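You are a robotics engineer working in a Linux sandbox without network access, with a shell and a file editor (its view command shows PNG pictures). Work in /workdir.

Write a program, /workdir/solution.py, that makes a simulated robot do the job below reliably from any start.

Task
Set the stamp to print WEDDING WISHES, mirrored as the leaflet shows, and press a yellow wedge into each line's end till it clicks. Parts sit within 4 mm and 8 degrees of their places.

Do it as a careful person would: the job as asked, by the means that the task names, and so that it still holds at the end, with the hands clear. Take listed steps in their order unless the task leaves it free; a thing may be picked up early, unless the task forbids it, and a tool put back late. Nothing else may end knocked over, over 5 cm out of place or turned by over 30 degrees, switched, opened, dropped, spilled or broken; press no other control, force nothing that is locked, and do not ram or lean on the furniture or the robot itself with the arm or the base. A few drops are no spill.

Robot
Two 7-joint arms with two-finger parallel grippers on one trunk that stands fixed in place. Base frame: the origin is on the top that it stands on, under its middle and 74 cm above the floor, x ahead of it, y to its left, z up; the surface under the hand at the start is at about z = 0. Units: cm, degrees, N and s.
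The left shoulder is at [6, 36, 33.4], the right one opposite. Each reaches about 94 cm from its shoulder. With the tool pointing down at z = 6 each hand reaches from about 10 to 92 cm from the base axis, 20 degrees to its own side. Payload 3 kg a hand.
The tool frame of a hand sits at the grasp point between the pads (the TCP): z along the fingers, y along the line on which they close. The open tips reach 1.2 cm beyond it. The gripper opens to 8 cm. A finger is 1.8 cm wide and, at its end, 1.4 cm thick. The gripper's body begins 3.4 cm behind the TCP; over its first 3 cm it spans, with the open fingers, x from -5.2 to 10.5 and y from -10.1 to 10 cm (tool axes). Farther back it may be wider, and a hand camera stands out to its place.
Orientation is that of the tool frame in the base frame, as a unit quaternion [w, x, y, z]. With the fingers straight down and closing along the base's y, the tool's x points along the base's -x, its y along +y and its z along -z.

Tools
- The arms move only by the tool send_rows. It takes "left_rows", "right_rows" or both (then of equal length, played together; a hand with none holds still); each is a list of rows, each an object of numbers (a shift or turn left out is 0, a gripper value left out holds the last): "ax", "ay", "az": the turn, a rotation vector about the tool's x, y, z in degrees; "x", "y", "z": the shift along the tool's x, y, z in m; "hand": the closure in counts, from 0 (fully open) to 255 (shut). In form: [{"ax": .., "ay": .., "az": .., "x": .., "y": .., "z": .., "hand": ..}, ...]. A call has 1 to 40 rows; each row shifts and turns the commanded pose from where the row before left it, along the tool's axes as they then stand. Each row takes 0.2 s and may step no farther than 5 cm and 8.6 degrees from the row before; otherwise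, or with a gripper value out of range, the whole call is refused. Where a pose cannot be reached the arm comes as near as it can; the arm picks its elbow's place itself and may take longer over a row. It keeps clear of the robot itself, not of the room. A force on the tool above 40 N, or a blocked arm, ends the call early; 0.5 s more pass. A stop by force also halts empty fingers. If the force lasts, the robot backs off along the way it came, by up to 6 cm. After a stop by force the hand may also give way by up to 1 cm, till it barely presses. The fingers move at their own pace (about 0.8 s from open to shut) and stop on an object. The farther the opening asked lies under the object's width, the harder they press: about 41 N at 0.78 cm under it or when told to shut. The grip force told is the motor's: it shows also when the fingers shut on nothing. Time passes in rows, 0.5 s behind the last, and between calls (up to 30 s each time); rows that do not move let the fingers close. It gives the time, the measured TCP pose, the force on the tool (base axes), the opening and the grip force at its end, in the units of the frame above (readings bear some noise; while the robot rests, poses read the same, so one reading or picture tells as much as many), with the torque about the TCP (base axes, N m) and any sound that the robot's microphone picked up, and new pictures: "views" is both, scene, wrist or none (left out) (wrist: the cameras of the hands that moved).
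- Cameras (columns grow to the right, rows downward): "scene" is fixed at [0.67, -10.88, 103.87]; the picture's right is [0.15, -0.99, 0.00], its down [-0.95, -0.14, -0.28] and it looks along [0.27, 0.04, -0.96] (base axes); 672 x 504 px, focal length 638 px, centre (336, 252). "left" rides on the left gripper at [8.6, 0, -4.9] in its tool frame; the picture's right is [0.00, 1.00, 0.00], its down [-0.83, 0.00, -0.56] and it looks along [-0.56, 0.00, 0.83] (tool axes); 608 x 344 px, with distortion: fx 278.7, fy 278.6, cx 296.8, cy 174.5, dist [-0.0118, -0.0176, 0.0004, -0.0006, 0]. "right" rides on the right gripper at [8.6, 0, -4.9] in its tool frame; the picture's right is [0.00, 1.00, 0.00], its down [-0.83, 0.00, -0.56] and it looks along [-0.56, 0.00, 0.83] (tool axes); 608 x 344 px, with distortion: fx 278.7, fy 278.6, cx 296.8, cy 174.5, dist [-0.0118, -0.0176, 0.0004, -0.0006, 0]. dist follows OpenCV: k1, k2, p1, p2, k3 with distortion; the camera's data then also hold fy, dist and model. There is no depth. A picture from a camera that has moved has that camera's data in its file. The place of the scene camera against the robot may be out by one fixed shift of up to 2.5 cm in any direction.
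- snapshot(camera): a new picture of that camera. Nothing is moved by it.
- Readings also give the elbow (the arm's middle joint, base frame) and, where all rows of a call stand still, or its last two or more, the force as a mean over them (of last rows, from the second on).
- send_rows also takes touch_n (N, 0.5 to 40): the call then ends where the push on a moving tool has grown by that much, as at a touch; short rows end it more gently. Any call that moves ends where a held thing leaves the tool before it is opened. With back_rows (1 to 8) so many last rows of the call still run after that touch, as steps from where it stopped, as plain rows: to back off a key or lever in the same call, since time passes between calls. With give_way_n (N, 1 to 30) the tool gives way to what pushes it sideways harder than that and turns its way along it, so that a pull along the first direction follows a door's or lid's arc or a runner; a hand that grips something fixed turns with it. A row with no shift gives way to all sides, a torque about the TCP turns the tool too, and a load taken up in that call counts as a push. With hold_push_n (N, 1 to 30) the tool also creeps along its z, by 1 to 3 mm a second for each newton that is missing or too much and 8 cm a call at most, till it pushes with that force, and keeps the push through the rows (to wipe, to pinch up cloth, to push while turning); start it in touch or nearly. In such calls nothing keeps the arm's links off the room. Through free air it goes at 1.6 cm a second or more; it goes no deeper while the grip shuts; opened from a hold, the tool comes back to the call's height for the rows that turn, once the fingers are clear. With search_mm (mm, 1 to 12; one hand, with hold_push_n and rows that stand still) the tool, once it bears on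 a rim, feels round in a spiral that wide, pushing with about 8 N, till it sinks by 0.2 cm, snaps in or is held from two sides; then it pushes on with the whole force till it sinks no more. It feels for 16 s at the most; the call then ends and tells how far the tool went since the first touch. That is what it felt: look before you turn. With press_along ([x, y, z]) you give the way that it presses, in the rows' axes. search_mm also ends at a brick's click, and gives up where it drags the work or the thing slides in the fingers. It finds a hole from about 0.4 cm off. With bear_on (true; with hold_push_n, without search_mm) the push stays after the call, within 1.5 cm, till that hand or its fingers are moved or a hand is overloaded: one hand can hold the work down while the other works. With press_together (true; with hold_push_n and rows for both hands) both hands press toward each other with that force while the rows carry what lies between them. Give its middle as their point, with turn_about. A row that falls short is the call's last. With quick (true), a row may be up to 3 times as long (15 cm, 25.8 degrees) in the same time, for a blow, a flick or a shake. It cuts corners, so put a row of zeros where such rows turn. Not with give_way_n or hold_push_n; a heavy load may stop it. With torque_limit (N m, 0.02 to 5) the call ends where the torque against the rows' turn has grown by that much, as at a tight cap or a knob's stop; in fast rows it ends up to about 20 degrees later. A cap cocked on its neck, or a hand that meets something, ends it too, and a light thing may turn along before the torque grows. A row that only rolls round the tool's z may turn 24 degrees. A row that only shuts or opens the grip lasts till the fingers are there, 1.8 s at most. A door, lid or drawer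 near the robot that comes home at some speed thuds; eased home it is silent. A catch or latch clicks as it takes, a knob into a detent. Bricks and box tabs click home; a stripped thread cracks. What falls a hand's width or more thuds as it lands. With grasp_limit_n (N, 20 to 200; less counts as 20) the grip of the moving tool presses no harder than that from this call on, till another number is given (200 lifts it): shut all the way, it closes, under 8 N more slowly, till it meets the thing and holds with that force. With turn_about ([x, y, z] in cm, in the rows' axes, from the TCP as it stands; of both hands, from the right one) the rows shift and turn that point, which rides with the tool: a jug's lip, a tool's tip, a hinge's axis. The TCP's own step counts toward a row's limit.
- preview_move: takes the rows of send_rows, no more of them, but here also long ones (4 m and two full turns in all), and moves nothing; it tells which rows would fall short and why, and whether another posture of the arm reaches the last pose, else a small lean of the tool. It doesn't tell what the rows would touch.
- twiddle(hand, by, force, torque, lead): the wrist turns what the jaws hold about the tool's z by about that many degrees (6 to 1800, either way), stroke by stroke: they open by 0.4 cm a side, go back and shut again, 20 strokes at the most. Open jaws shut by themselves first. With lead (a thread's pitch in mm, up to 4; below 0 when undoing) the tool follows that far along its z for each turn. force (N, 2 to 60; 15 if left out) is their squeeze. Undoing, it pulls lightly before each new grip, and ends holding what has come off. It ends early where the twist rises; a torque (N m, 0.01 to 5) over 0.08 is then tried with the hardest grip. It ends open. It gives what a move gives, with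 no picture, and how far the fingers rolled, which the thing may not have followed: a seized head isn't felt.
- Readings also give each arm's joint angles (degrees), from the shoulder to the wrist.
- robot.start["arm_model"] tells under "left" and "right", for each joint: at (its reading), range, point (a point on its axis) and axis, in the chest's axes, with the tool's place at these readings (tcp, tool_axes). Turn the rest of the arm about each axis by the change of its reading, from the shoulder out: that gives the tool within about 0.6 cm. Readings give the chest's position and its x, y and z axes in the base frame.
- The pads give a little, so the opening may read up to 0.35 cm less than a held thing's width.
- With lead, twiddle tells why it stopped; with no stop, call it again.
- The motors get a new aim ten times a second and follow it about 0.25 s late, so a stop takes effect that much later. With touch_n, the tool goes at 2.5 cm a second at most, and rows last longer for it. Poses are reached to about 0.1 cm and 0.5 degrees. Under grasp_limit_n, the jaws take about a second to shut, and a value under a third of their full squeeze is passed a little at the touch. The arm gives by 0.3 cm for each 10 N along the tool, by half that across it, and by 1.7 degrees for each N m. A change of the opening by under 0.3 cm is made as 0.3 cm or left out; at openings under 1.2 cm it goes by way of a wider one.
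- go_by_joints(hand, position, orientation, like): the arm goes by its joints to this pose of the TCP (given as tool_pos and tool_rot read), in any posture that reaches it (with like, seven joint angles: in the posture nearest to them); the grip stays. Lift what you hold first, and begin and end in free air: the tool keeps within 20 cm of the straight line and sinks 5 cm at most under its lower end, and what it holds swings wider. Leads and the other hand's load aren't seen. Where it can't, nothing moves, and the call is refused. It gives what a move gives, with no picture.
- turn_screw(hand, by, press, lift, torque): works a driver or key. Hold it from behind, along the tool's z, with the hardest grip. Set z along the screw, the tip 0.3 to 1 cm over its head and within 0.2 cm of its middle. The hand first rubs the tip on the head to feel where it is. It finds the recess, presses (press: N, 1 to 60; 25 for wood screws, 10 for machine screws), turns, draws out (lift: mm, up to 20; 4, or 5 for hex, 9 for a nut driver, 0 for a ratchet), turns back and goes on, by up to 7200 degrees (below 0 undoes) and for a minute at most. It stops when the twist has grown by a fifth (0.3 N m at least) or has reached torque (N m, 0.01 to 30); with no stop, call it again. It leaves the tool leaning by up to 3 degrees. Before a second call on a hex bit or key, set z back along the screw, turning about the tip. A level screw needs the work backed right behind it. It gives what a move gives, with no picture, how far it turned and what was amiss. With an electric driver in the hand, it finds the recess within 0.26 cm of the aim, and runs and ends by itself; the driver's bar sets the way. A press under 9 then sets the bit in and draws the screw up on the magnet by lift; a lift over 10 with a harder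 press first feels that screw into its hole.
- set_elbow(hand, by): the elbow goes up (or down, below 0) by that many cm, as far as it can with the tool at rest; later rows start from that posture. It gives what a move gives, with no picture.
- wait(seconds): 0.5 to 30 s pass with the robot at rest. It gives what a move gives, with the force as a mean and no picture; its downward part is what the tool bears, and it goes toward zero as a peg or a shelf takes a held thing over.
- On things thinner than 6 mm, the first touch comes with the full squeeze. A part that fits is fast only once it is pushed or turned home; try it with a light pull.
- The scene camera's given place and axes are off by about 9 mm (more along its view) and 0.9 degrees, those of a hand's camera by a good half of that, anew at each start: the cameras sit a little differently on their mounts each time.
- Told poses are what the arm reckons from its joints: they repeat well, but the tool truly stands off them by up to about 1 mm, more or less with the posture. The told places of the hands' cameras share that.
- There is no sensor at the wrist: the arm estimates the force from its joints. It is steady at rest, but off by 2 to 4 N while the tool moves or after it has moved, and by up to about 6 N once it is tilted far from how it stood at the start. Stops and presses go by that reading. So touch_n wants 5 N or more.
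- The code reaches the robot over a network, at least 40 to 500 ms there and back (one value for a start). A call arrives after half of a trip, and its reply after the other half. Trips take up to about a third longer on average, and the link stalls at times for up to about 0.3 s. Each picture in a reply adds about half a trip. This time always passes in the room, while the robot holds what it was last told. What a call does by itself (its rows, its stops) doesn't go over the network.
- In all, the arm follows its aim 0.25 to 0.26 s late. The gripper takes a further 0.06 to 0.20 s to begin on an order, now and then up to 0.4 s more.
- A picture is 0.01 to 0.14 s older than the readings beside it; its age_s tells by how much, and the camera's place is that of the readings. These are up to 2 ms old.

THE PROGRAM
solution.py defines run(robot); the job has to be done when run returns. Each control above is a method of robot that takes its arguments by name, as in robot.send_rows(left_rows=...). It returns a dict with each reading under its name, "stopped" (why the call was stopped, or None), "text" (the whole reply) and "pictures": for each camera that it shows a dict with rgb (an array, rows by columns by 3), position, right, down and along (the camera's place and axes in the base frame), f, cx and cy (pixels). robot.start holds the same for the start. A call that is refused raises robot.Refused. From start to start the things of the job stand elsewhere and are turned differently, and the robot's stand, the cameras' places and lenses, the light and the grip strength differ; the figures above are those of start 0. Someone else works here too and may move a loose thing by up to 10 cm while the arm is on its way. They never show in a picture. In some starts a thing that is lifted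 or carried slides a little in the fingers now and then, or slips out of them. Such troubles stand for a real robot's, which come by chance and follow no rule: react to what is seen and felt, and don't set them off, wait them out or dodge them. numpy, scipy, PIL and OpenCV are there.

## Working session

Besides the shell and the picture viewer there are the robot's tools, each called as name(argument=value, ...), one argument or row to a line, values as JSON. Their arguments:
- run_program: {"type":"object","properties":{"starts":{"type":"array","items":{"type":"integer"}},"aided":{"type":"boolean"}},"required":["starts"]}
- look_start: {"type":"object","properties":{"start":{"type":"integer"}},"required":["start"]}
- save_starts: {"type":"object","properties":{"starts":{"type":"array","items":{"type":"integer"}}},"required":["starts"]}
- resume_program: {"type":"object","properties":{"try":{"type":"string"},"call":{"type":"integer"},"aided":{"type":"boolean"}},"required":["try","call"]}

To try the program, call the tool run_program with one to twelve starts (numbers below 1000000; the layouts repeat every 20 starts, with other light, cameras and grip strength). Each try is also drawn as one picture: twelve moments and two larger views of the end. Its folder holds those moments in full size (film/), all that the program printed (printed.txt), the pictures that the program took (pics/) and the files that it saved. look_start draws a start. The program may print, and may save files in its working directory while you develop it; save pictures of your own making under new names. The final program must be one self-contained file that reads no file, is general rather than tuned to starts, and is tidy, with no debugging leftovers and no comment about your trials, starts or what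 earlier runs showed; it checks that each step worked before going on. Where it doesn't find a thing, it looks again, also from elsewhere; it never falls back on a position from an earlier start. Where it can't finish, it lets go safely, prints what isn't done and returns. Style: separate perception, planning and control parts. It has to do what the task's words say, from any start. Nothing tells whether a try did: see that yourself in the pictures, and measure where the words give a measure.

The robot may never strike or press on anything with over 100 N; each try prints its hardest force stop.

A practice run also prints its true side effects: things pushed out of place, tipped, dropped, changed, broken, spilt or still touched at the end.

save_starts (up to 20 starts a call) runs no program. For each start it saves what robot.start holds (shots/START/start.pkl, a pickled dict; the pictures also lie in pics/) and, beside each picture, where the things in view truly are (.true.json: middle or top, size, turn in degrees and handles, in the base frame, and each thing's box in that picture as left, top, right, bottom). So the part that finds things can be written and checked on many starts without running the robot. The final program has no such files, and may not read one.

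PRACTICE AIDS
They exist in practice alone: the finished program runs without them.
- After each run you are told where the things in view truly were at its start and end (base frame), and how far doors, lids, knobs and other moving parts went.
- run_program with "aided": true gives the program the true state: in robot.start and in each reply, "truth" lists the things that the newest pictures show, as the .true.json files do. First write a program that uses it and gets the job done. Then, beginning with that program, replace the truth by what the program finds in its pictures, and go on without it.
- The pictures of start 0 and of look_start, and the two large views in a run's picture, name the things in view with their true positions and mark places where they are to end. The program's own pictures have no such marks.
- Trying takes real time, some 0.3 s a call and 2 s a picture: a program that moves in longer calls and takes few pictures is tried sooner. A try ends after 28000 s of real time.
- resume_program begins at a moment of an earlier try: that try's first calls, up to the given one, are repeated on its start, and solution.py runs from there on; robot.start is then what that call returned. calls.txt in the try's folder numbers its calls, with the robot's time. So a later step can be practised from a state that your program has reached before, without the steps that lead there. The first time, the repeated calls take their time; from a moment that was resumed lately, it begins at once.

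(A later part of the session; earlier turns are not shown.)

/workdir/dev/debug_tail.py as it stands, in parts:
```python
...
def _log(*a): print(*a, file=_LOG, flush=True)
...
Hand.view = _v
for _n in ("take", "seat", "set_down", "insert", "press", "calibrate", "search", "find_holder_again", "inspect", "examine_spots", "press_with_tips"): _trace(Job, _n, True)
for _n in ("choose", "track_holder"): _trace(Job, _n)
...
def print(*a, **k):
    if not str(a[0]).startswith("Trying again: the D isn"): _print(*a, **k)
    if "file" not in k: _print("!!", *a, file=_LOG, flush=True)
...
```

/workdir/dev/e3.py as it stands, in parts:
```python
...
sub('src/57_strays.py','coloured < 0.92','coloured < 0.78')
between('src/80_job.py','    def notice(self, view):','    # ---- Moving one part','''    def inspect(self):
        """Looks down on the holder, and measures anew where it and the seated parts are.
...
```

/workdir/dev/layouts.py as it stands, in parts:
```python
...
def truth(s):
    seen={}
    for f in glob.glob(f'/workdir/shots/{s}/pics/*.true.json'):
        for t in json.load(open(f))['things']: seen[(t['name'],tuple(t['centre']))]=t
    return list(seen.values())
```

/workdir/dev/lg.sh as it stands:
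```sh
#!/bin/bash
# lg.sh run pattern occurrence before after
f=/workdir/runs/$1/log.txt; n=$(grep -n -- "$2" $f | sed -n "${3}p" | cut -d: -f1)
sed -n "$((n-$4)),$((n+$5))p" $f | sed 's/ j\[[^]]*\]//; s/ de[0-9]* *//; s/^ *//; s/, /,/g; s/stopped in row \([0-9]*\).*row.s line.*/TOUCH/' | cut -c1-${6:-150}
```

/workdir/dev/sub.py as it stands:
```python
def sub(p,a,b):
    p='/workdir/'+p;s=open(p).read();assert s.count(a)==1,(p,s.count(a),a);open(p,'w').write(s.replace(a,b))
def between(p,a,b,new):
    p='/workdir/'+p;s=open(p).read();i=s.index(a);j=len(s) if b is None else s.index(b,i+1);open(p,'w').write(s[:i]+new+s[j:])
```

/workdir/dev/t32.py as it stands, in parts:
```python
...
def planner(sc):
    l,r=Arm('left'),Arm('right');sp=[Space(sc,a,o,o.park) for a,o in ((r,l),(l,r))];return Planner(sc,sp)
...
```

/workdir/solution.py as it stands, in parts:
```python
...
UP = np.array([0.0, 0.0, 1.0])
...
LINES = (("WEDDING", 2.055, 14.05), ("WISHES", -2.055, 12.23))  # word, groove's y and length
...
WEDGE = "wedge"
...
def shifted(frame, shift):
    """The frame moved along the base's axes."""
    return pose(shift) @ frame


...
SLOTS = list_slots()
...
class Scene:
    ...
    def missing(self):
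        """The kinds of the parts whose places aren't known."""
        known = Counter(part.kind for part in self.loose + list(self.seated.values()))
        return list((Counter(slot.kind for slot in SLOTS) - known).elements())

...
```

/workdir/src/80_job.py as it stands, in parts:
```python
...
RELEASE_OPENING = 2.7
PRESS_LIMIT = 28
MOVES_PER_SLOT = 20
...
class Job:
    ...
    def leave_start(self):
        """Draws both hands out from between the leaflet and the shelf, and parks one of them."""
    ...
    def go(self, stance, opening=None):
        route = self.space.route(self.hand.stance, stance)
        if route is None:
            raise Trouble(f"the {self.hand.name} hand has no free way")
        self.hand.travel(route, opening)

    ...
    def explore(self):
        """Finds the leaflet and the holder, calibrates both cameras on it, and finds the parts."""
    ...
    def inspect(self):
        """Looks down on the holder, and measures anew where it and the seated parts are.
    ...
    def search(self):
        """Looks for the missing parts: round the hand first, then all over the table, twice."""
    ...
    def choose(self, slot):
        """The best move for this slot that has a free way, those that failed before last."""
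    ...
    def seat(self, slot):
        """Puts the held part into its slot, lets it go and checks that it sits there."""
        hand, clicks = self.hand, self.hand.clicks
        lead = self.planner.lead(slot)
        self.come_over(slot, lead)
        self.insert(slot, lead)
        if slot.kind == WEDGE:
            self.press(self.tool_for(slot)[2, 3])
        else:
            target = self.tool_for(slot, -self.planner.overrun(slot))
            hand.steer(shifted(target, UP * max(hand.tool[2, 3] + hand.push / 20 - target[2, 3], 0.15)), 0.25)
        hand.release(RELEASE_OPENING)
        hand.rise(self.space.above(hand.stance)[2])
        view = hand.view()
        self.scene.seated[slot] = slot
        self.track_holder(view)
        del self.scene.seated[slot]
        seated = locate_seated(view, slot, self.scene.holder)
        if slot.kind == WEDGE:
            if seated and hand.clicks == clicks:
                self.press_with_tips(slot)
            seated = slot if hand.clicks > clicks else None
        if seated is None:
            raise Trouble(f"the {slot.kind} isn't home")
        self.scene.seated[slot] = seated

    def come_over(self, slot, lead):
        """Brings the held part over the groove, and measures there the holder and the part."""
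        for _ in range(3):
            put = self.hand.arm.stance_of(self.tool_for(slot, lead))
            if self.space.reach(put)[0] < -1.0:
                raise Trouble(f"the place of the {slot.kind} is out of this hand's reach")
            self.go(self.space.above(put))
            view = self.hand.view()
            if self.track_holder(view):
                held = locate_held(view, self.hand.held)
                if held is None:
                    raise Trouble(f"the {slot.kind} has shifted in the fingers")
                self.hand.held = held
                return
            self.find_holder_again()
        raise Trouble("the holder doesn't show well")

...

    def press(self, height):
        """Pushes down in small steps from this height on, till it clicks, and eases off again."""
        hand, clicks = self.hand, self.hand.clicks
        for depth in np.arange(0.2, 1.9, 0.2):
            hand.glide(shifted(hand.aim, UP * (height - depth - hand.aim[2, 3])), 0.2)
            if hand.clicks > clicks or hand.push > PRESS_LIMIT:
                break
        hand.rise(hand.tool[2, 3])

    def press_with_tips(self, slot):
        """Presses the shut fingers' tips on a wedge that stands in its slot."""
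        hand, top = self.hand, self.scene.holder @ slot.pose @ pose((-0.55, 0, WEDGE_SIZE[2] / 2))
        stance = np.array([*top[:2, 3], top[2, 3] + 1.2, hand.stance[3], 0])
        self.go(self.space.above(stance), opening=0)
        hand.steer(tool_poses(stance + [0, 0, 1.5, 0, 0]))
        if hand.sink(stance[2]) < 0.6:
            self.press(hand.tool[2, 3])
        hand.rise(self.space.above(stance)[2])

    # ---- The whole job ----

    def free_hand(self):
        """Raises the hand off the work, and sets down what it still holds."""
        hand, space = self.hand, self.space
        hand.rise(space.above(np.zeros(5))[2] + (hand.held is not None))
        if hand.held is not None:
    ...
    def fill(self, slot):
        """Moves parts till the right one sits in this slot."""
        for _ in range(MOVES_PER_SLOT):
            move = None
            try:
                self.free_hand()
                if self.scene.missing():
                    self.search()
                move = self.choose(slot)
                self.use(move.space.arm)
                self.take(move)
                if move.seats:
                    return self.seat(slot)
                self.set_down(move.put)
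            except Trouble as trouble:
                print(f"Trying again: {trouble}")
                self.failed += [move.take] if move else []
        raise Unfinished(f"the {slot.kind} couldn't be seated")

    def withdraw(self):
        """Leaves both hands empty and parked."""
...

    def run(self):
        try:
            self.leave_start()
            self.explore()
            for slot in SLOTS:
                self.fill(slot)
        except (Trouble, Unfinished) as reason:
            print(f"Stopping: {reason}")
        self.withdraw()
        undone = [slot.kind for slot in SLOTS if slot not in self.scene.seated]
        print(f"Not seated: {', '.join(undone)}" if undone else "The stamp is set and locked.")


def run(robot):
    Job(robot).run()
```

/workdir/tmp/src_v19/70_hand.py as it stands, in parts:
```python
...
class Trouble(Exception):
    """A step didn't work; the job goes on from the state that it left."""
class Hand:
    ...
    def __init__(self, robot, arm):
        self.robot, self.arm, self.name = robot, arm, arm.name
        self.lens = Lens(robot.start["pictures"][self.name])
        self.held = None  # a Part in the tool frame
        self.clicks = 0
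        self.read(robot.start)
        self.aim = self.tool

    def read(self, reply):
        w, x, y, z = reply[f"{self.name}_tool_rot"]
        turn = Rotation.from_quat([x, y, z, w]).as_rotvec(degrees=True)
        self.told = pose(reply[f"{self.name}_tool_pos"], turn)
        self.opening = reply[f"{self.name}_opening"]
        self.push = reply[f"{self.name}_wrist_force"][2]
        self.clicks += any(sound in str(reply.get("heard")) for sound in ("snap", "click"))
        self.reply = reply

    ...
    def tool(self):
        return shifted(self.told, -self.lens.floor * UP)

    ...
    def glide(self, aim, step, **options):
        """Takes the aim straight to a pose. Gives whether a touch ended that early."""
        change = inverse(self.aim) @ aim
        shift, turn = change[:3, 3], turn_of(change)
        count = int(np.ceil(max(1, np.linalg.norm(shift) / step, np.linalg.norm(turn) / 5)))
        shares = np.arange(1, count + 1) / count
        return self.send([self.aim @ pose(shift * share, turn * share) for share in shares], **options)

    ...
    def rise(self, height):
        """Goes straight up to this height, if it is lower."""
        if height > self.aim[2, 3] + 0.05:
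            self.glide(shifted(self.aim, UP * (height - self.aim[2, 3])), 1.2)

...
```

View /workdir/tmp/g.png

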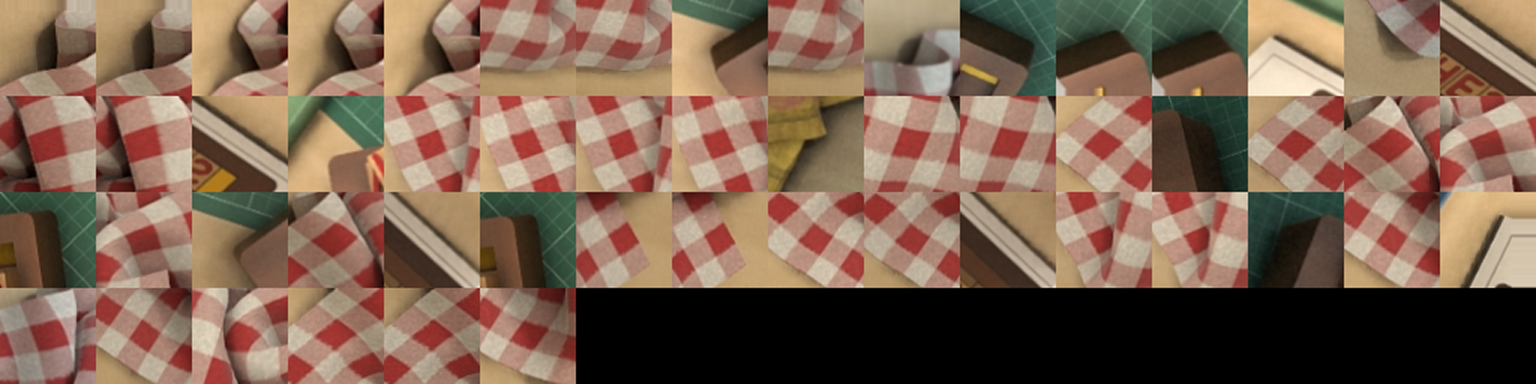

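```bash
cd /workdir; for r in runs/01[589]_*; do echo -n "$r snap $(grep -c snap $r/log.txt) pop $(grep -c "pop" $r/log.txt) tips $(grep -c press_with_tips $r/log.txt) | "; done; echo; for r in 019_start116 019_start225; do for k in 1 2; do dev/lg.sh $r "^> press" $k 3 14 150; echo; done; done; ls runs/019_start116
```

```text
runs/015_start100 snap 1 pop 0 tips 0 | runs/015_start101 snap 2 pop 0 tips 0 | runs/015_start102 snap 0 pop 0 tips 0 | runs/015_start103 snap 2 pop 0 tips 0 | runs/015_start104 snap 2 pop 0 tips 0 | runs/015_start105 snap 2 pop 0 tips 0 | runs/015_start106 snap 0 pop 0 tips 0 | runs/015_start108 snap 2 pop 0 tips 0 | runs/015_start110 snap 3 pop 1 tips 0 | runs/015_start119 snap 2 pop 0 tips 0 | runs/018_start109 snap 2 pop 0 tips 0 | runs/018_start111 snap 2 pop 0 tips 0 | runs/018_start112 snap 2 pop 0 tips 0 | runs/018_start113 snap 2 pop 0 tips 0 | runs/018_start114 snap 2 pop 0 tips 0 | runs/018_start115 snap 2 pop 0 tips 0 | runs/018_start116 snap 2 pop 0 tips 0 | runs/018_start117 snap 0 pop 0 tips 0 | runs/018_start118 snap 2 pop 0 tips 0 | runs/018_start120 snap 2 pop 0 tips 0 | runs/018_start121 snap 2 pop 0 tips 0 | runs/018_start126 snap 2 pop 0 tips 0 | runs/019_start116 snap 2 pop 1 tips 0 | runs/019_start117 snap 2 pop 0 tips 0 | runs/019_start213 snap 2 pop 0 tips 0 | runs/019_start221 snap 0 pop 0 tips 0 | runs/019_start222 snap 0 pop 0 tips 0 | runs/019_start223 snap 2 pop 0 tips 0 | runs/019_start224 snap 0 pop 0 tips 0 | runs/019_start225 snap 2 pop 1 tips 0 | runs/019_start227 snap 0 pop 0 tips 0 | runs/019_start228 snap 0 pop 0 tips 0 | 
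#618 t890.6 r 1r [38.72,-8.0,5.67,20.28,0.41] o2.09 F[-0.5,0.7,0.4]
#619 t891.4 r 1r [38.62,-8.02,5.57,20.17,-0.13] o2.09 F[0.0,0.3,0.7]
#620 t892.6 r 3r [38.61,-7.97,4.55,20.17,-0.13] o2.09 F[-0.2,0.9,0.9]
> press  4.26
#621 t893.5 r 2r [38.63,-7.96,4.47,20.28,-0.02] o2.09 F[-0.6,0.2,3.3]
#622 t894.3 r 1r [38.65,-7.95,4.46,20.28,-0.02] o2.09 F[-1.7,-1.0,8.4]
#623 t895.3 r 2r [38.78,-7.93,4.32,20.28,-0.13] o2.09 F[-0.4,-1.3,10.9]snap  
#624 t896.1 r 1r [38.68,-7.94,4.39,20.28,-0.02] o2.09 F[1.0,0.5,-0.5]
#625 t897.0 r 1r [38.65,-7.93,4.48,19.7,-0.02] o2.69 F[-0.9,0.1,0.4]pop  
#626 t898.4 r 4r [38.6,-7.96,9.07,19.81,-0.02] o2.69 F[-1.1,0.4,0.6]
#627 t899.2 r 1r [38.62,-7.95,9.06,19.81,-0.02] o2.69 F[-0.9,0.5,0.7]
view69 right held None
= track_holder  True [0.0s]
= locate_seated view69 wedge[-6.3,2.06,2.7] turn[0.0,0.0,0.0] s0.00 [0.0s]
#628 t901.0 r 5r [35.67,-23.89,18.82,0.11,-0.11] o2.69 F[0.3,0.9,1.4]
#629 t902.5 r 5r [32.82,-39.95,28.54,-20.04,-0.0] o2.69 F[0.1,1.4,0.0]
#630 joints [-1,-52,-8,169,-7,63,17] 
#631 t905.2 r 5r [29.94,-56.04,38.1,-39.77,0.16] o2.69 F[0.6,1.1,0.2]

#653 t933.2 l 1r [36.25,-4.53,5.56,-159.96,-0.09] o2.09 F[-1.2,0.2,-0.3]
#654 t934.0 l 1r [36.24,-4.54,5.56,-159.96,-0.11] o2.09 F[-1.2,0.3,-0.3]
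#655 t935.5 l 3r [36.2,-4.58,4.52,-160.08,-0.3] o2.09 F[-1.4,1.9,0.2]TOUCH
> press  4.21
#656 t936.5 l 2r [36.23,-4.62,4.49,-160.08,-0.32] o2.09 F[-3.6,4.7,9.6]
#657 t937.3 l 1r [36.24,-4.62,4.49,-160.08,-0.3] o2.09 F[-4.6,6.0,12.6]
#658 t938.2 l 2r [36.37,-4.51,4.39,-159.96,-0.19] o2.09 F[-0.9,8.3,14.7]snap  
#659 t939.0 l 1r [36.23,-4.58,4.39,-159.96,-0.19] o2.09 F[-0.4,2.8,-0.6]
#660 t940.0 l 1r [36.19,-4.61,4.37,-160.19,-0.06] o2.69 F[-2.0,1.4,-1.2]
#661 t941.4 l 4r [36.19,-4.57,8.83,-160.3,-0.06] o2.69 F[-0.5,-0.2,0.0]
#662 t942.2 l 1r [36.2,-4.58,8.81,-160.3,-0.06] o2.69 F[-0.5,-0.3,0.1]
view72 left held None
= track_holder  True [0.0s]
= locate_seated view72 wedge[-5.4,-2.06,2.7] turn[0.0,0.0,0.0] s0.00 [0.0s]
#663 t945.9 l 15r [36.05,1.15,12.3,-60.1,-0.35] o2.69 F[-1.6,-0.8,0.6]
#664 t949.5 l 15r [36.02,6.88,15.72,40.13,0.15] o2.69 F[-1.4,0.3,-0.7]
#665 t951.0 l 5r [33.97,23.23,23.13,39.88,0.22] o2.69 F[-0.4,0.3,-0.9]
#666 t952.8 l 5r [31.97,39.64,30.57,39.88,0.04] o2.69 F[-1.2,-0.6,0.5]

#1002 t1455.3 l 1r [32.45,-0.24,5.2,-143.17,-0.07] o2.11 F[-0.8,-0.2,1.6]
#1003 t1456.1 l 1r [32.19,-0.28,5.19,-143.06,0.07] o2.11 F[-1.4,-1.3,0.9]
#1004 t1457.2 l 3r [32.2,-0.25,4.27,-143.06,0.07] o2.11 F[0.5,-1.1,3.0]
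> press  4.06
#1005 t1458.2 l 2r [32.22,-0.28,4.23,-143.06,0.18] o2.12 F[-1.4,1.1,12.4]
#1006 t1459.0 l 1r [32.23,-0.29,4.16,-143.17,0.29] o2.11 F[-2.6,2.5,16.3]snap  
#1007 t1459.8 l 1r [32.22,-0.27,4.16,-143.17,0.25] o2.11 F[0.7,-1.7,2.5]
#1008 t1461.2 l 1r [32.22,-0.26,4.16,-143.17,-0.11] o2.71 F[-0.3,-1.5,0.1]
#1009 t1462.6 l 4r [32.13,-0.22,8.64,-143.17,-0.11] o2.71 F[-0.5,0.1,0.1]
#1010 t1463.4 l 1r [32.14,-0.25,8.64,-143.17,-0.11] o2.71 F[-0.6,0.2,0.1]
view133 left held None
= track_holder  True [0.0s]
= locate_seated view133 wedge[-6.3,2.06,2.7] turn[0.0,0.0,0.0] s0.00 [0.0s]
#1011 t1467.0 l 14r [34.13,6.75,12.12,-51.44,-0.1] o2.71 F[-0.8,-1.8,1.6]
#1012 t1470.3 l 14r [35.99,13.68,15.62,39.99,-0.22] o2.71 F[0.3,-0.3,0.7]
#1013 t1471.9 l 5r [33.95,27.73,23.11,39.88,-0.14] o2.71 F[-0.1,-1.3,1.8]
#1014 t1473.5 l 5r [31.98,41.87,30.49,39.99,-0.18] o2.71 F[-0.4,1.7,1.1]
#1015 t1475.0 l 5r [30.01,56.01,38.02,39.88,-0.07] o2.71 F[0.8,-0.9,0.6]

#1229 t1783.4 r 3r [35.46,-3.02,5.48,216.94,0.18] o2.09 F[-1.1,-1.3,0.5]
#1230 t1784.3 r 1r [35.48,-2.97,5.53,216.83,-0.25] o2.09 F[-1.4,-1.5,0.9]
#1231 t1785.5 r 3r [35.44,-2.97,4.52,216.94,-0.25] o2.09 F[-1.0,-1.5,1.1]
> press  4.16
#1232 t1786.4 r 2r [35.44,-2.96,4.47,216.83,-0.11] o2.09 F[-1.1,-2.3,6.3]
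#1233 t1787.4 r 2r [35.47,-2.94,4.46,216.83,-0.11] o2.09 F[-2.6,-3.9,12.1]
#1234 t1788.4 r 2r [35.43,-2.96,4.36,216.94,-0.14] o2.09 F[-5.2,-6.5,15.8]snap  
#1235 t1789.2 r 1r [35.43,-2.96,4.38,216.94,-0.14] o2.09 F[0.2,-0.6,-0.9]
#1236 t1790.6 r 1r [35.46,-2.96,4.4,216.36,-0.14] o2.69 F[0.1,-0.8,-0.3]pop  
#1237 t1792.0 r 4r [35.46,-2.97,8.94,216.36,-0.14] o2.69 F[-0.2,-0.5,-1.1]
#1238 t1792.8 r 1r [35.46,-2.97,8.91,216.36,-0.14] o2.69 F[-0.3,-0.5,-1.0]
view173 right held None
= track_holder  True [0.0s]
= locate_seated view173 wedge[-5.4,-2.06,2.7] turn[0.0,0.0,0.0] s0.00 [0.0s]
#1239 t1797.3 r 19r [35.79,-8.46,12.38,88.06,-0.32] o2.69 F[-0.5,0.0,-0.1]
#1240 joints [72,1,-29,155,2,24,-47] 
#1241 t1803.5 r 19r [36.01,-13.82,15.79,-40.35,-0.14] o2.69 F[-0.7,0.9,0.4]
#1242 joints [43,-10,-7,161,-3,29,78] 

calls.txt
film
film.png
log.txt
pics
printed.txt
solution.py
views.pkl
```

```bash
cd /workdir; dev/lg.sh 015_start110 "pop" 1 5 6 150; echo; for r in runs/018_* runs/019_start{116,117,213,223,225}; do grep -A2 "snap" $r/log.txt | grep -v "^--" | sed 's/.*r \[//; s/ j\[.*de[0-9]*//; s/, /,/g; s/\] o[0-9.]* F/ /' | paste - - - | cut -c1-190; done
```

```text
#544 t898.1 l 2r [31.28,-6.16,3.97,-135.48,0.11] o2.13 F[-6.3,8.0,24.2]
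#545 t899.4 l 2r [31.29,-6.17,3.93,-135.48,-0.04] o2.13 F[-5.6,7.0,26.3]
#546 t900.7 l 2r [31.29,-6.17,3.92,-135.48,0.0] o2.13 F[-6.6,9.0,32.8]
#547 t902.0 l 1r [31.25,-6.21,3.99,-135.59,-0.0] o2.13 F[-1.1,-0.4,2.6]snap stopped in row 1 (left hand): the force on the tool passed its limit at 42
!! Trying again: stopped in row 1 (left hand): the force on the tool passed its limit at 42 N (the readings are from after the stop); the commanded po
#548 t903.7 l 4r [31.24,-6.1,8.48,-135.59,-0.11] o2.13 F[1.5,0.4,-0.8]pop  
> set_down  [25.0,-9.0,2.27,-150.0,-0.11]
#549 t905.1 l 3r [25.07,-8.95,7.54,-149.98,-0.44] o2.13 F[0.2,0.1,-1.2]
#550 t906.6 l 3r [24.95,-9.01,3.74,-149.98,0.11] o2.13 F[-0.9,0.6,-0.4]
#551 t908.3 l 4r [25.01,-8.99,2.17,-149.98,0.11] o2.13 F[0.4,0.2,-0.3]
#552 t910.0 l 1r [25.02,-8.98,2.16,-149.87,0.11] o3.03 F[0.5,0.2,-0.2]
#553 t912.0 l 5r [24.93,-8.95,7.55,-149.87,0.11] o3.03 F[-0.4,0.8,-1.9]

34.14,-10.04,4.1,11.02,0.33 [-5.3,3.7,18.3] snap  	34.1,-9.94,4.11,11.25,0.21 [-0.7,-1.7,-1.5]   	34.12,-9.96,4.23,11.25,0.09 [-0.8,-1.1,0.1]   
32.35,-6.08,4.08,-168.64,-0.1 [-3.4,5.1,16.8] snap  	32.31,-6.05,4.08,-168.52,0.0 [0.8,-1.4,0.5]   	32.31,-6.05,4.07,-168.52,-0.11 [-0.1,-1.3,-0.1]   
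23.95,-5.7,4.16,-183.21,0.23 [-1.0,6.7,15.7] snap  	23.95,-5.7,4.17,-183.21,0.11 [0.9,1.0,1.8]   	23.96,-5.7,4.16,-183.21,-0.11 [0.9,-0.5,1.6]   
24.65,-9.88,4.17,-3.67,-0.12 [-3.7,4.6,18.3] snap  	24.65,-9.87,4.17,-3.67,-0.12 [-1.2,-1.0,3.8]   	24.65,-9.87,4.17,-3.55,-0.12 [1.5,-0.6,0.7]   
25.74,-15.8,4.15,-84.57,-0.08 [-2.4,4.1,13.2] snap  	25.74,-15.8,4.15,-84.57,-0.08 [-0.2,-0.4,3.8]   	25.74,-15.8,4.14,-84.57,-0.01 [-0.4,0.7,-0.6]   
29.78,-14.42,4.23,-83.84,0.16 [-2.0,2.7,14.4] snap  	29.78,-14.42,4.23,-83.84,0.16 [-0.6,1.1,5.6]   	29.78,-14.42,4.22,-83.84,0.16 [0.0,-0.5,-0.2]   
31.19,-6.83,4.07,-60.26,-0.07 [-4.1,5.5,17.0] snap  	31.19,-6.83,4.07,-60.26,-0.07 [-0.9,0.1,1.6]   	31.18,-6.83,4.06,-60.26,-0.07 [-0.7,0.1,1.1]   
28.05,-9.7,4.13,-60.67,-0.51 [-5.9,5.2,21.4] snap  	28.06,-9.7,4.14,-60.67,-0.51 [-2.1,-2.0,1.6]   	28.07,-9.68,4.24,-60.67,-0.51 [-1.2,-0.9,3.0]   
24.06,8.7,4.23,151.98,0.06 [-1.5,-3.0,12.7] snap  	24.02,8.61,4.25,152.23,0.05 [0.0,1.5,-1.3]   	24.02,8.62,4.38,152.23,0.05 [0.5,0.5,-0.4]   
23.11,4.49,4.28,152.34,0.08 [-1.9,-3.6,17.6] snap  	23.11,4.49,4.28,152.34,-0.03 [0.3,1.6,1.1]   	23.11,4.49,4.28,152.23,-0.03 [0.6,1.4,0.7]   
28.2,-9.87,4.19,-131.84,0.06 [-1.5,5.4,20.0] snap  	28.2,-9.86,4.2,-131.84,0.01 [0.6,-0.1,2.8]   	28.2,-9.86,4.19,-131.84,0.01 [1.0,-0.4,1.9]   
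31.9,-11.9,4.16,-132.1,-0.01 [-2.5,2.4,18.0] snap  	31.84,-11.81,4.17,-132.2,-0.01 [0.9,-0.8,-0.5]   	31.85,-11.82,4.18,-132.2,-0.01 [0.6,-0.3,1.0]   
38.81,-7.94,4.35,20.04,-0.21 [-3.6,-0.3,14.7] snap  	38.81,-7.93,4.36,20.04,-0.32 [1.8,-0.2,3.9]   	38.71,-7.94,4.33,20.04,0.11 [-0.8,1.3,0.6]   
36.62,-4.5,4.27,-160.19,0.09 [-2.3,6.9,15.1] snap  	36.57,-4.5,4.27,-160.08,0.09 [0.6,1.6,0.1]   	36.52,-4.53,4.27,-160.08,0.09 [-0.8,0.6,-0.2]   
32.01,-11.06,4.08,-136.67,-0.26 [-3.4,2.2,17.5] snap  	32.01,-11.05,4.09,-136.67,-0.26 [0.0,-3.1,4.8]   	32.01,-10.94,4.03,-136.67,-0.26 [0.3,-0.9,1.9]   
35.46,-13.45,4.02,-136.93,0.04 [-3.7,4.5,22.1] snap  	35.44,-13.41,4.02,-137.04,-0.0 [0.8,-2.9,3.2]   	35.45,-13.38,4.0,-137.04,-0.11 [0.7,-0.9,3.0]   
41.88,-13.09,4.37,5.27,-0.01 [-0.8,-3.1,17.1] snap  	41.87,-13.09,4.38,5.27,-0.13 [3.0,-0.1,3.9]   	41.77,-13.14,4.38,5.27,0.34 [0.7,-1.0,0.6]   
40.51,-9.08,4.3,4.93,0.0 [-2.0,-4.2,15.5] snap  	40.46,-9.11,4.31,4.93,-0.12 [1.4,-1.3,1.0]   	40.44,-9.1,4.3,5.39,-0.12 [-0.4,-1.5,1.1]   
37.53,-13.52,4.07,-71.86,-0.16 [-3.4,5.5,18.3] snap  	37.43,-13.45,4.08,-71.86,-0.16 [0.0,-1.2,0.9]   	37.43,-13.45,4.07,-71.86,-0.07 [-0.5,0.8,-0.2]   
41.2,-11.11,4.38,107.82,0.16 [-2.7,-4.6,17.0] snap  	41.1,-11.11,4.34,107.82,0.16 [-0.3,0.0,1.7]   	41.11,-11.12,4.34,107.82,-0.03 [-1.6,1.0,1.4]   
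34.26,1.79,4.14,-106.58,-0.16 [-4.4,-0.6,16.9] snap  	34.27,1.89,4.15,-106.58,-0.16 [-0.7,-1.8,2.5]   	34.27,1.89,4.15,-106.58,-0.16 [0.5,-0.4,1.5]   
38.56,1.72,4.26,73.42,-0.48 [-4.9,-3.4,18.9] snap  	38.57,1.72,4.26,73.42,-0.48 [-1.1,0.7,5.9]   	38.55,1.71,4.21,73.42,-0.48 [0.0,1.3,3.4]   
38.78,-7.93,4.32,20.28,-0.13 [-0.4,-1.3,10.9] snap  	38.68,-7.94,4.39,20.28,-0.02 [1.0,0.5,-0.5]   	38.65,-7.93,4.48,19.7,-0.02 [-0.9,0.1,0.4] pop  
36.37,-4.51,4.39,-159.96,-0.19 [-0.9,8.3,14.7] snap  	36.23,-4.58,4.39,-159.96,-0.19 [-0.4,2.8,-0.6]   	36.19,-4.61,4.37,-160.19,-0.06 [-2.0,1.4,-1.2]   
34.98,-13.47,4.12,-172.2,0.14 [-4.9,6.6,18.6] snap  	34.97,-13.43,4.13,-172.09,0.24 [-1.5,1.5,3.1]   	34.97,-13.43,4.12,-172.2,0.14 [-1.6,1.5,2.7]   
33.58,-9.46,4.44,7.34,-0.01 [-5.2,7.0,19.3] snap  	33.57,-9.46,4.44,7.45,-0.11 [-1.7,1.0,2.6]   	33.57,-9.46,4.43,7.45,-0.11 [-1.3,0.5,1.8]   
31.14,-6.86,4.23,-60.26,-0.1 [-2.6,7.4,19.4] snap  	31.13,-6.86,4.23,-60.26,-0.1 [1.5,0.6,-0.8]   	31.16,-6.85,4.4,-60.26,-0.1 [0.7,1.9,0.4]   
27.98,-9.73,4.22,-60.41,-0.26 [-3.3,5.9,16.6] snap  	27.99,-9.74,4.22,-60.26,-0.16 [0.7,1.1,1.4]   	27.99,-9.74,4.22,-60.26,-0.16 [1.3,1.4,0.4]   
32.6,0.06,4.09,-85.54,-0.16 [-0.9,-1.0,14.7] snap  	32.61,0.05,4.09,-85.54,-0.16 [0.8,-2.5,2.3]   	32.58,0.07,4.17,-85.54,-0.16 [0.8,-2.7,1.8]   
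36.6,1.26,4.14,-86.03,-0.08 [0.2,-1.0,13.1] snap  	36.6,1.26,4.14,-86.11,0.08 [1.1,-1.9,4.0]   	36.61,1.28,4.06,-86.11,0.08 [2.4,-2.6,1.7]   
32.23,-0.29,4.16,-143.17,0.29 [-2.6,2.5,16.3] snap  	32.22,-0.27,4.16,-143.17,0.25 [0.7,-1.7,2.5]   	32.22,-0.26,4.16,-143.17,-0.11 [-0.3,-1.5,0.1]   
35.43,-2.96,4.36,216.94,-0.14 [-5.2,-6.5,15.8] snap  	35.43,-2.96,4.38,216.94,-0.14 [0.2,-0.6,-0.9]   	35.46,-2.96,4.4,216.36,-0.14 [0.1,-0.8,-0.3] pop  
```

```bash
cd /workdir/dev; cat ../runs/01[5-9]_*/log.txt | grep "^      #" | grep -o "de[0-9]* [a-z][a-z ,]*" | sed 's/de[0-9]* //' | sort | uniq -c | sort -rn | head; cat > e4.py <<'E'
from sub import *
sub('src/70_hand.py','''        self.clicks = 0
''','''        self.clicks = 0  # how many catches it has heard take, less those that let go again
''')
sub('src/70_hand.py','''        self.clicks += any(sound in str(reply.get("heard")) for sound in ("snap", "click"))
''','''        heard = str(reply.get("heard"))
        self.clicks += ("snap" in heard or "click" in heard) - ("pop" in heard)
''')
sub('src/80_job.py','PRESS_LIMIT = 28','FIRM_PUSH, PRESS_LIMIT = 21, 28')
sub('src/80_job.py','''        hand, clicks = self.hand, self.hand.clicks
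        lead = self.planner.lead(slot)
''','''        hand, lead = self.hand, self.planner.lead(slot)
''')
between('src/80_job.py','''        if slot.kind == WEDGE:
            if seated and hand.clicks''','    def come_over','''        if seated is None:
            raise Trouble(f"the {slot.kind} isn't in its place")
        self.scene.seated[slot] = seated
        if not self.lock():
            del self.scene.seated[slot]
            raise Trouble(f"the {slot.kind} doesn't click")

''')
between('src/80_job.py','    def press(self, height):','    def press_with_tips','''    def press(self, height):
        """Pushes down in small steps from this height on, till it has clicked and sits firmly.
        Then it eases off to a light push, so that the fingers won't lift what they let go."""
        hand, clicks = self.hand, self.hand.clicks
        for depth in np.arange(0.2, 2.1, 0.2):
            enough = FIRM_PUSH if hand.clicks > clicks else PRESS_LIMIT
            hand.glide(shifted(hand.aim, UP * (height - depth - hand.aim[2, 3])), 0.2)
            if hand.push > enough:
                break
        hand.rise(hand.tool[2, 3] - 0.2)

    def lock(self):
        """Presses on the seated wedges while one of them hasn't clicked, or has popped up again.
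        Gives whether all of them are locked."""
        wedges = [slot for slot in self.scene.seated if slot.kind == WEDGE]
        for slot in wedges[::-1] * 2:
            if self.locked < len(wedges):
                self.press_with_tips(slot)
        return self.locked >= len(wedges)

    @property
    def locked(self):
        return sum(hand.clicks for hand in self.hands.values())

''')
sub('src/80_job.py','''                if self.scene.missing():
                    self.search()
                move = self.choose(slot)''','''                if slot in self.scene.seated:
                    return
                if self.scene.missing():
                    self.search()
                move = self.choose(slot)''')
between('src/80_job.py','    def run(self):','\n\ndef run(robot)','''    def run(self):
        hidden = []
        try:
            self.leave_start()
            self.explore()
            for slot in SLOTS:
                self.fill(slot)
            _, hidden = self.inspect()
            self.lock()
        except (Trouble, Unfinished) as reason:
            print(f"Stopping: {reason}")
        self.withdraw()
        undone = [slot.kind for slot in SLOTS if slot not in self.scene.seated or slot in hidden]
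        if undone or self.locked < len(LINES):
            print(f"Not done. Not seen in place: {', '.join(undone) or 'nothing'}. Lines locked: {self.locked}.")
        else:
            print("The stamp is set and locked.")
''')
E
python3 e4.py; sed -i 's/"examine_spots", /"examine_spots", "examine", /' debug_tail.py; bash build.sh; cat >> ../solution.py <<'E'

# DEV: layouts 9/11 leave the click to the finger tips
_press = Job.press
def _p(self, height):
    h = self.scene.holder[:2, 3]
    if self.hand.held is not None and int(abs(h[1])) % 3 == 0: _log("SKIP PRESS"); return
    _press(self, height)
Job.press = _p
E
cat layouts.py | head -20
```

```text
     47 snap  
      3 pop  
      1 snap stopped in row 
2091 solution.py
import json,glob,pickle
from off import *
def kind(t): return WEDGE if 'wedge' in t['name'] else t['name'][7].upper()
def truth(s):
    seen={}
    for f in glob.glob(f'/workdir/shots/{s}/pics/*.true.json'):
        for t in json.load(open(f))['things']: seen[(t['name'],tuple(t['centre']))]=t
    return list(seen.values())
```

```bash
cd /workdir/dev; python3 - <<'E'
from layouts import *
for s in range(20):
    H=[t for t in truth(s) if t['name']=='type holder']
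    print(s,H[0]['centre'][:2] if H else None,H[0]['yaw'] if H else None,end=' | ')
E
grep "= find_holder\|= calibrate" ../runs/019_start224/log.txt | cut -c1-200 | head -5
```

```text
0 [35.3, -11.7] -175.0 | 1 [37.7, -6.9] 109.0 | 2 [29.4, 2.8] -94.0 | 3 [34.2, 6.2] 94.0 | 4 [29.1, -7.0] 34.0 | 5 [38.5, 1.7] 37.0 | 6 [37.7, 6.5] 72.0 | 7 [37.7, -0.9] 33.0 | 8 [35.3, -12.2] -36.0 | 9 [27.3, -9.2] -168.0 | 10 [37.1, -3.1] 44.0 | 11 [29.9, -8.2] -4.0 | 12 [27.1, -9.3] 95.0 | 13 [32.5, -13.5] -61.0 | 14 [28.4, 4.1] -28.0 | 15 [34.0, -6.5] 48.0 | 16 [32.1, -8.3] -160.0 | 17 [28.5, -12.1] -173.0 | 18 [37.9, -8.4] 44.0 | 19 [29.0, 3.6] -164.0 |   = find_holder (view0, view1, view2, view3, view4, view5, view6, view7) [29.47, -7.76, 0.0] yaw 33.4 lean 0.0 [0.1s]
  = calibrate (view8, view9, view10, view11, view12, view7, view6) ([28.6, -8.23, 0.0] yaw 32.7 lean 0.0, (1.00, 0.98, 0.10, 0.34, 0.23, 0.82, 0.80)) [2.0s]
  = find_holder (view13) [38.31, -7.46, -0.0] yaw 31.7 lean 0.0 [0.1s]
  = calibrate (view14, view15, view16, view17, view18) ([38.46, -7.48, 0.0] yaw 31.2 lean 0.0, (0.99, 0.51, 0.00, 0.67, 0.99)) [2.5s]
  = calibrate (view19, view20, view21, view22, view23, view3, view2) ([38.45, -7.44, 0.0] yaw 27.8 lean 0.0, (0.62, 1.00, 0.98, 0.93, 0.99, 0.01, 0.29)) [1.5s]
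```

```bash
cd /workdir; cat dev/drop_tail.py >> solution.py; echo 'PLAIN=[(29.1,-7.0),(38.3,-7.5),(32.1,-8.3)];NDROP=3' >> solution.py
```

```text
(no output)
```

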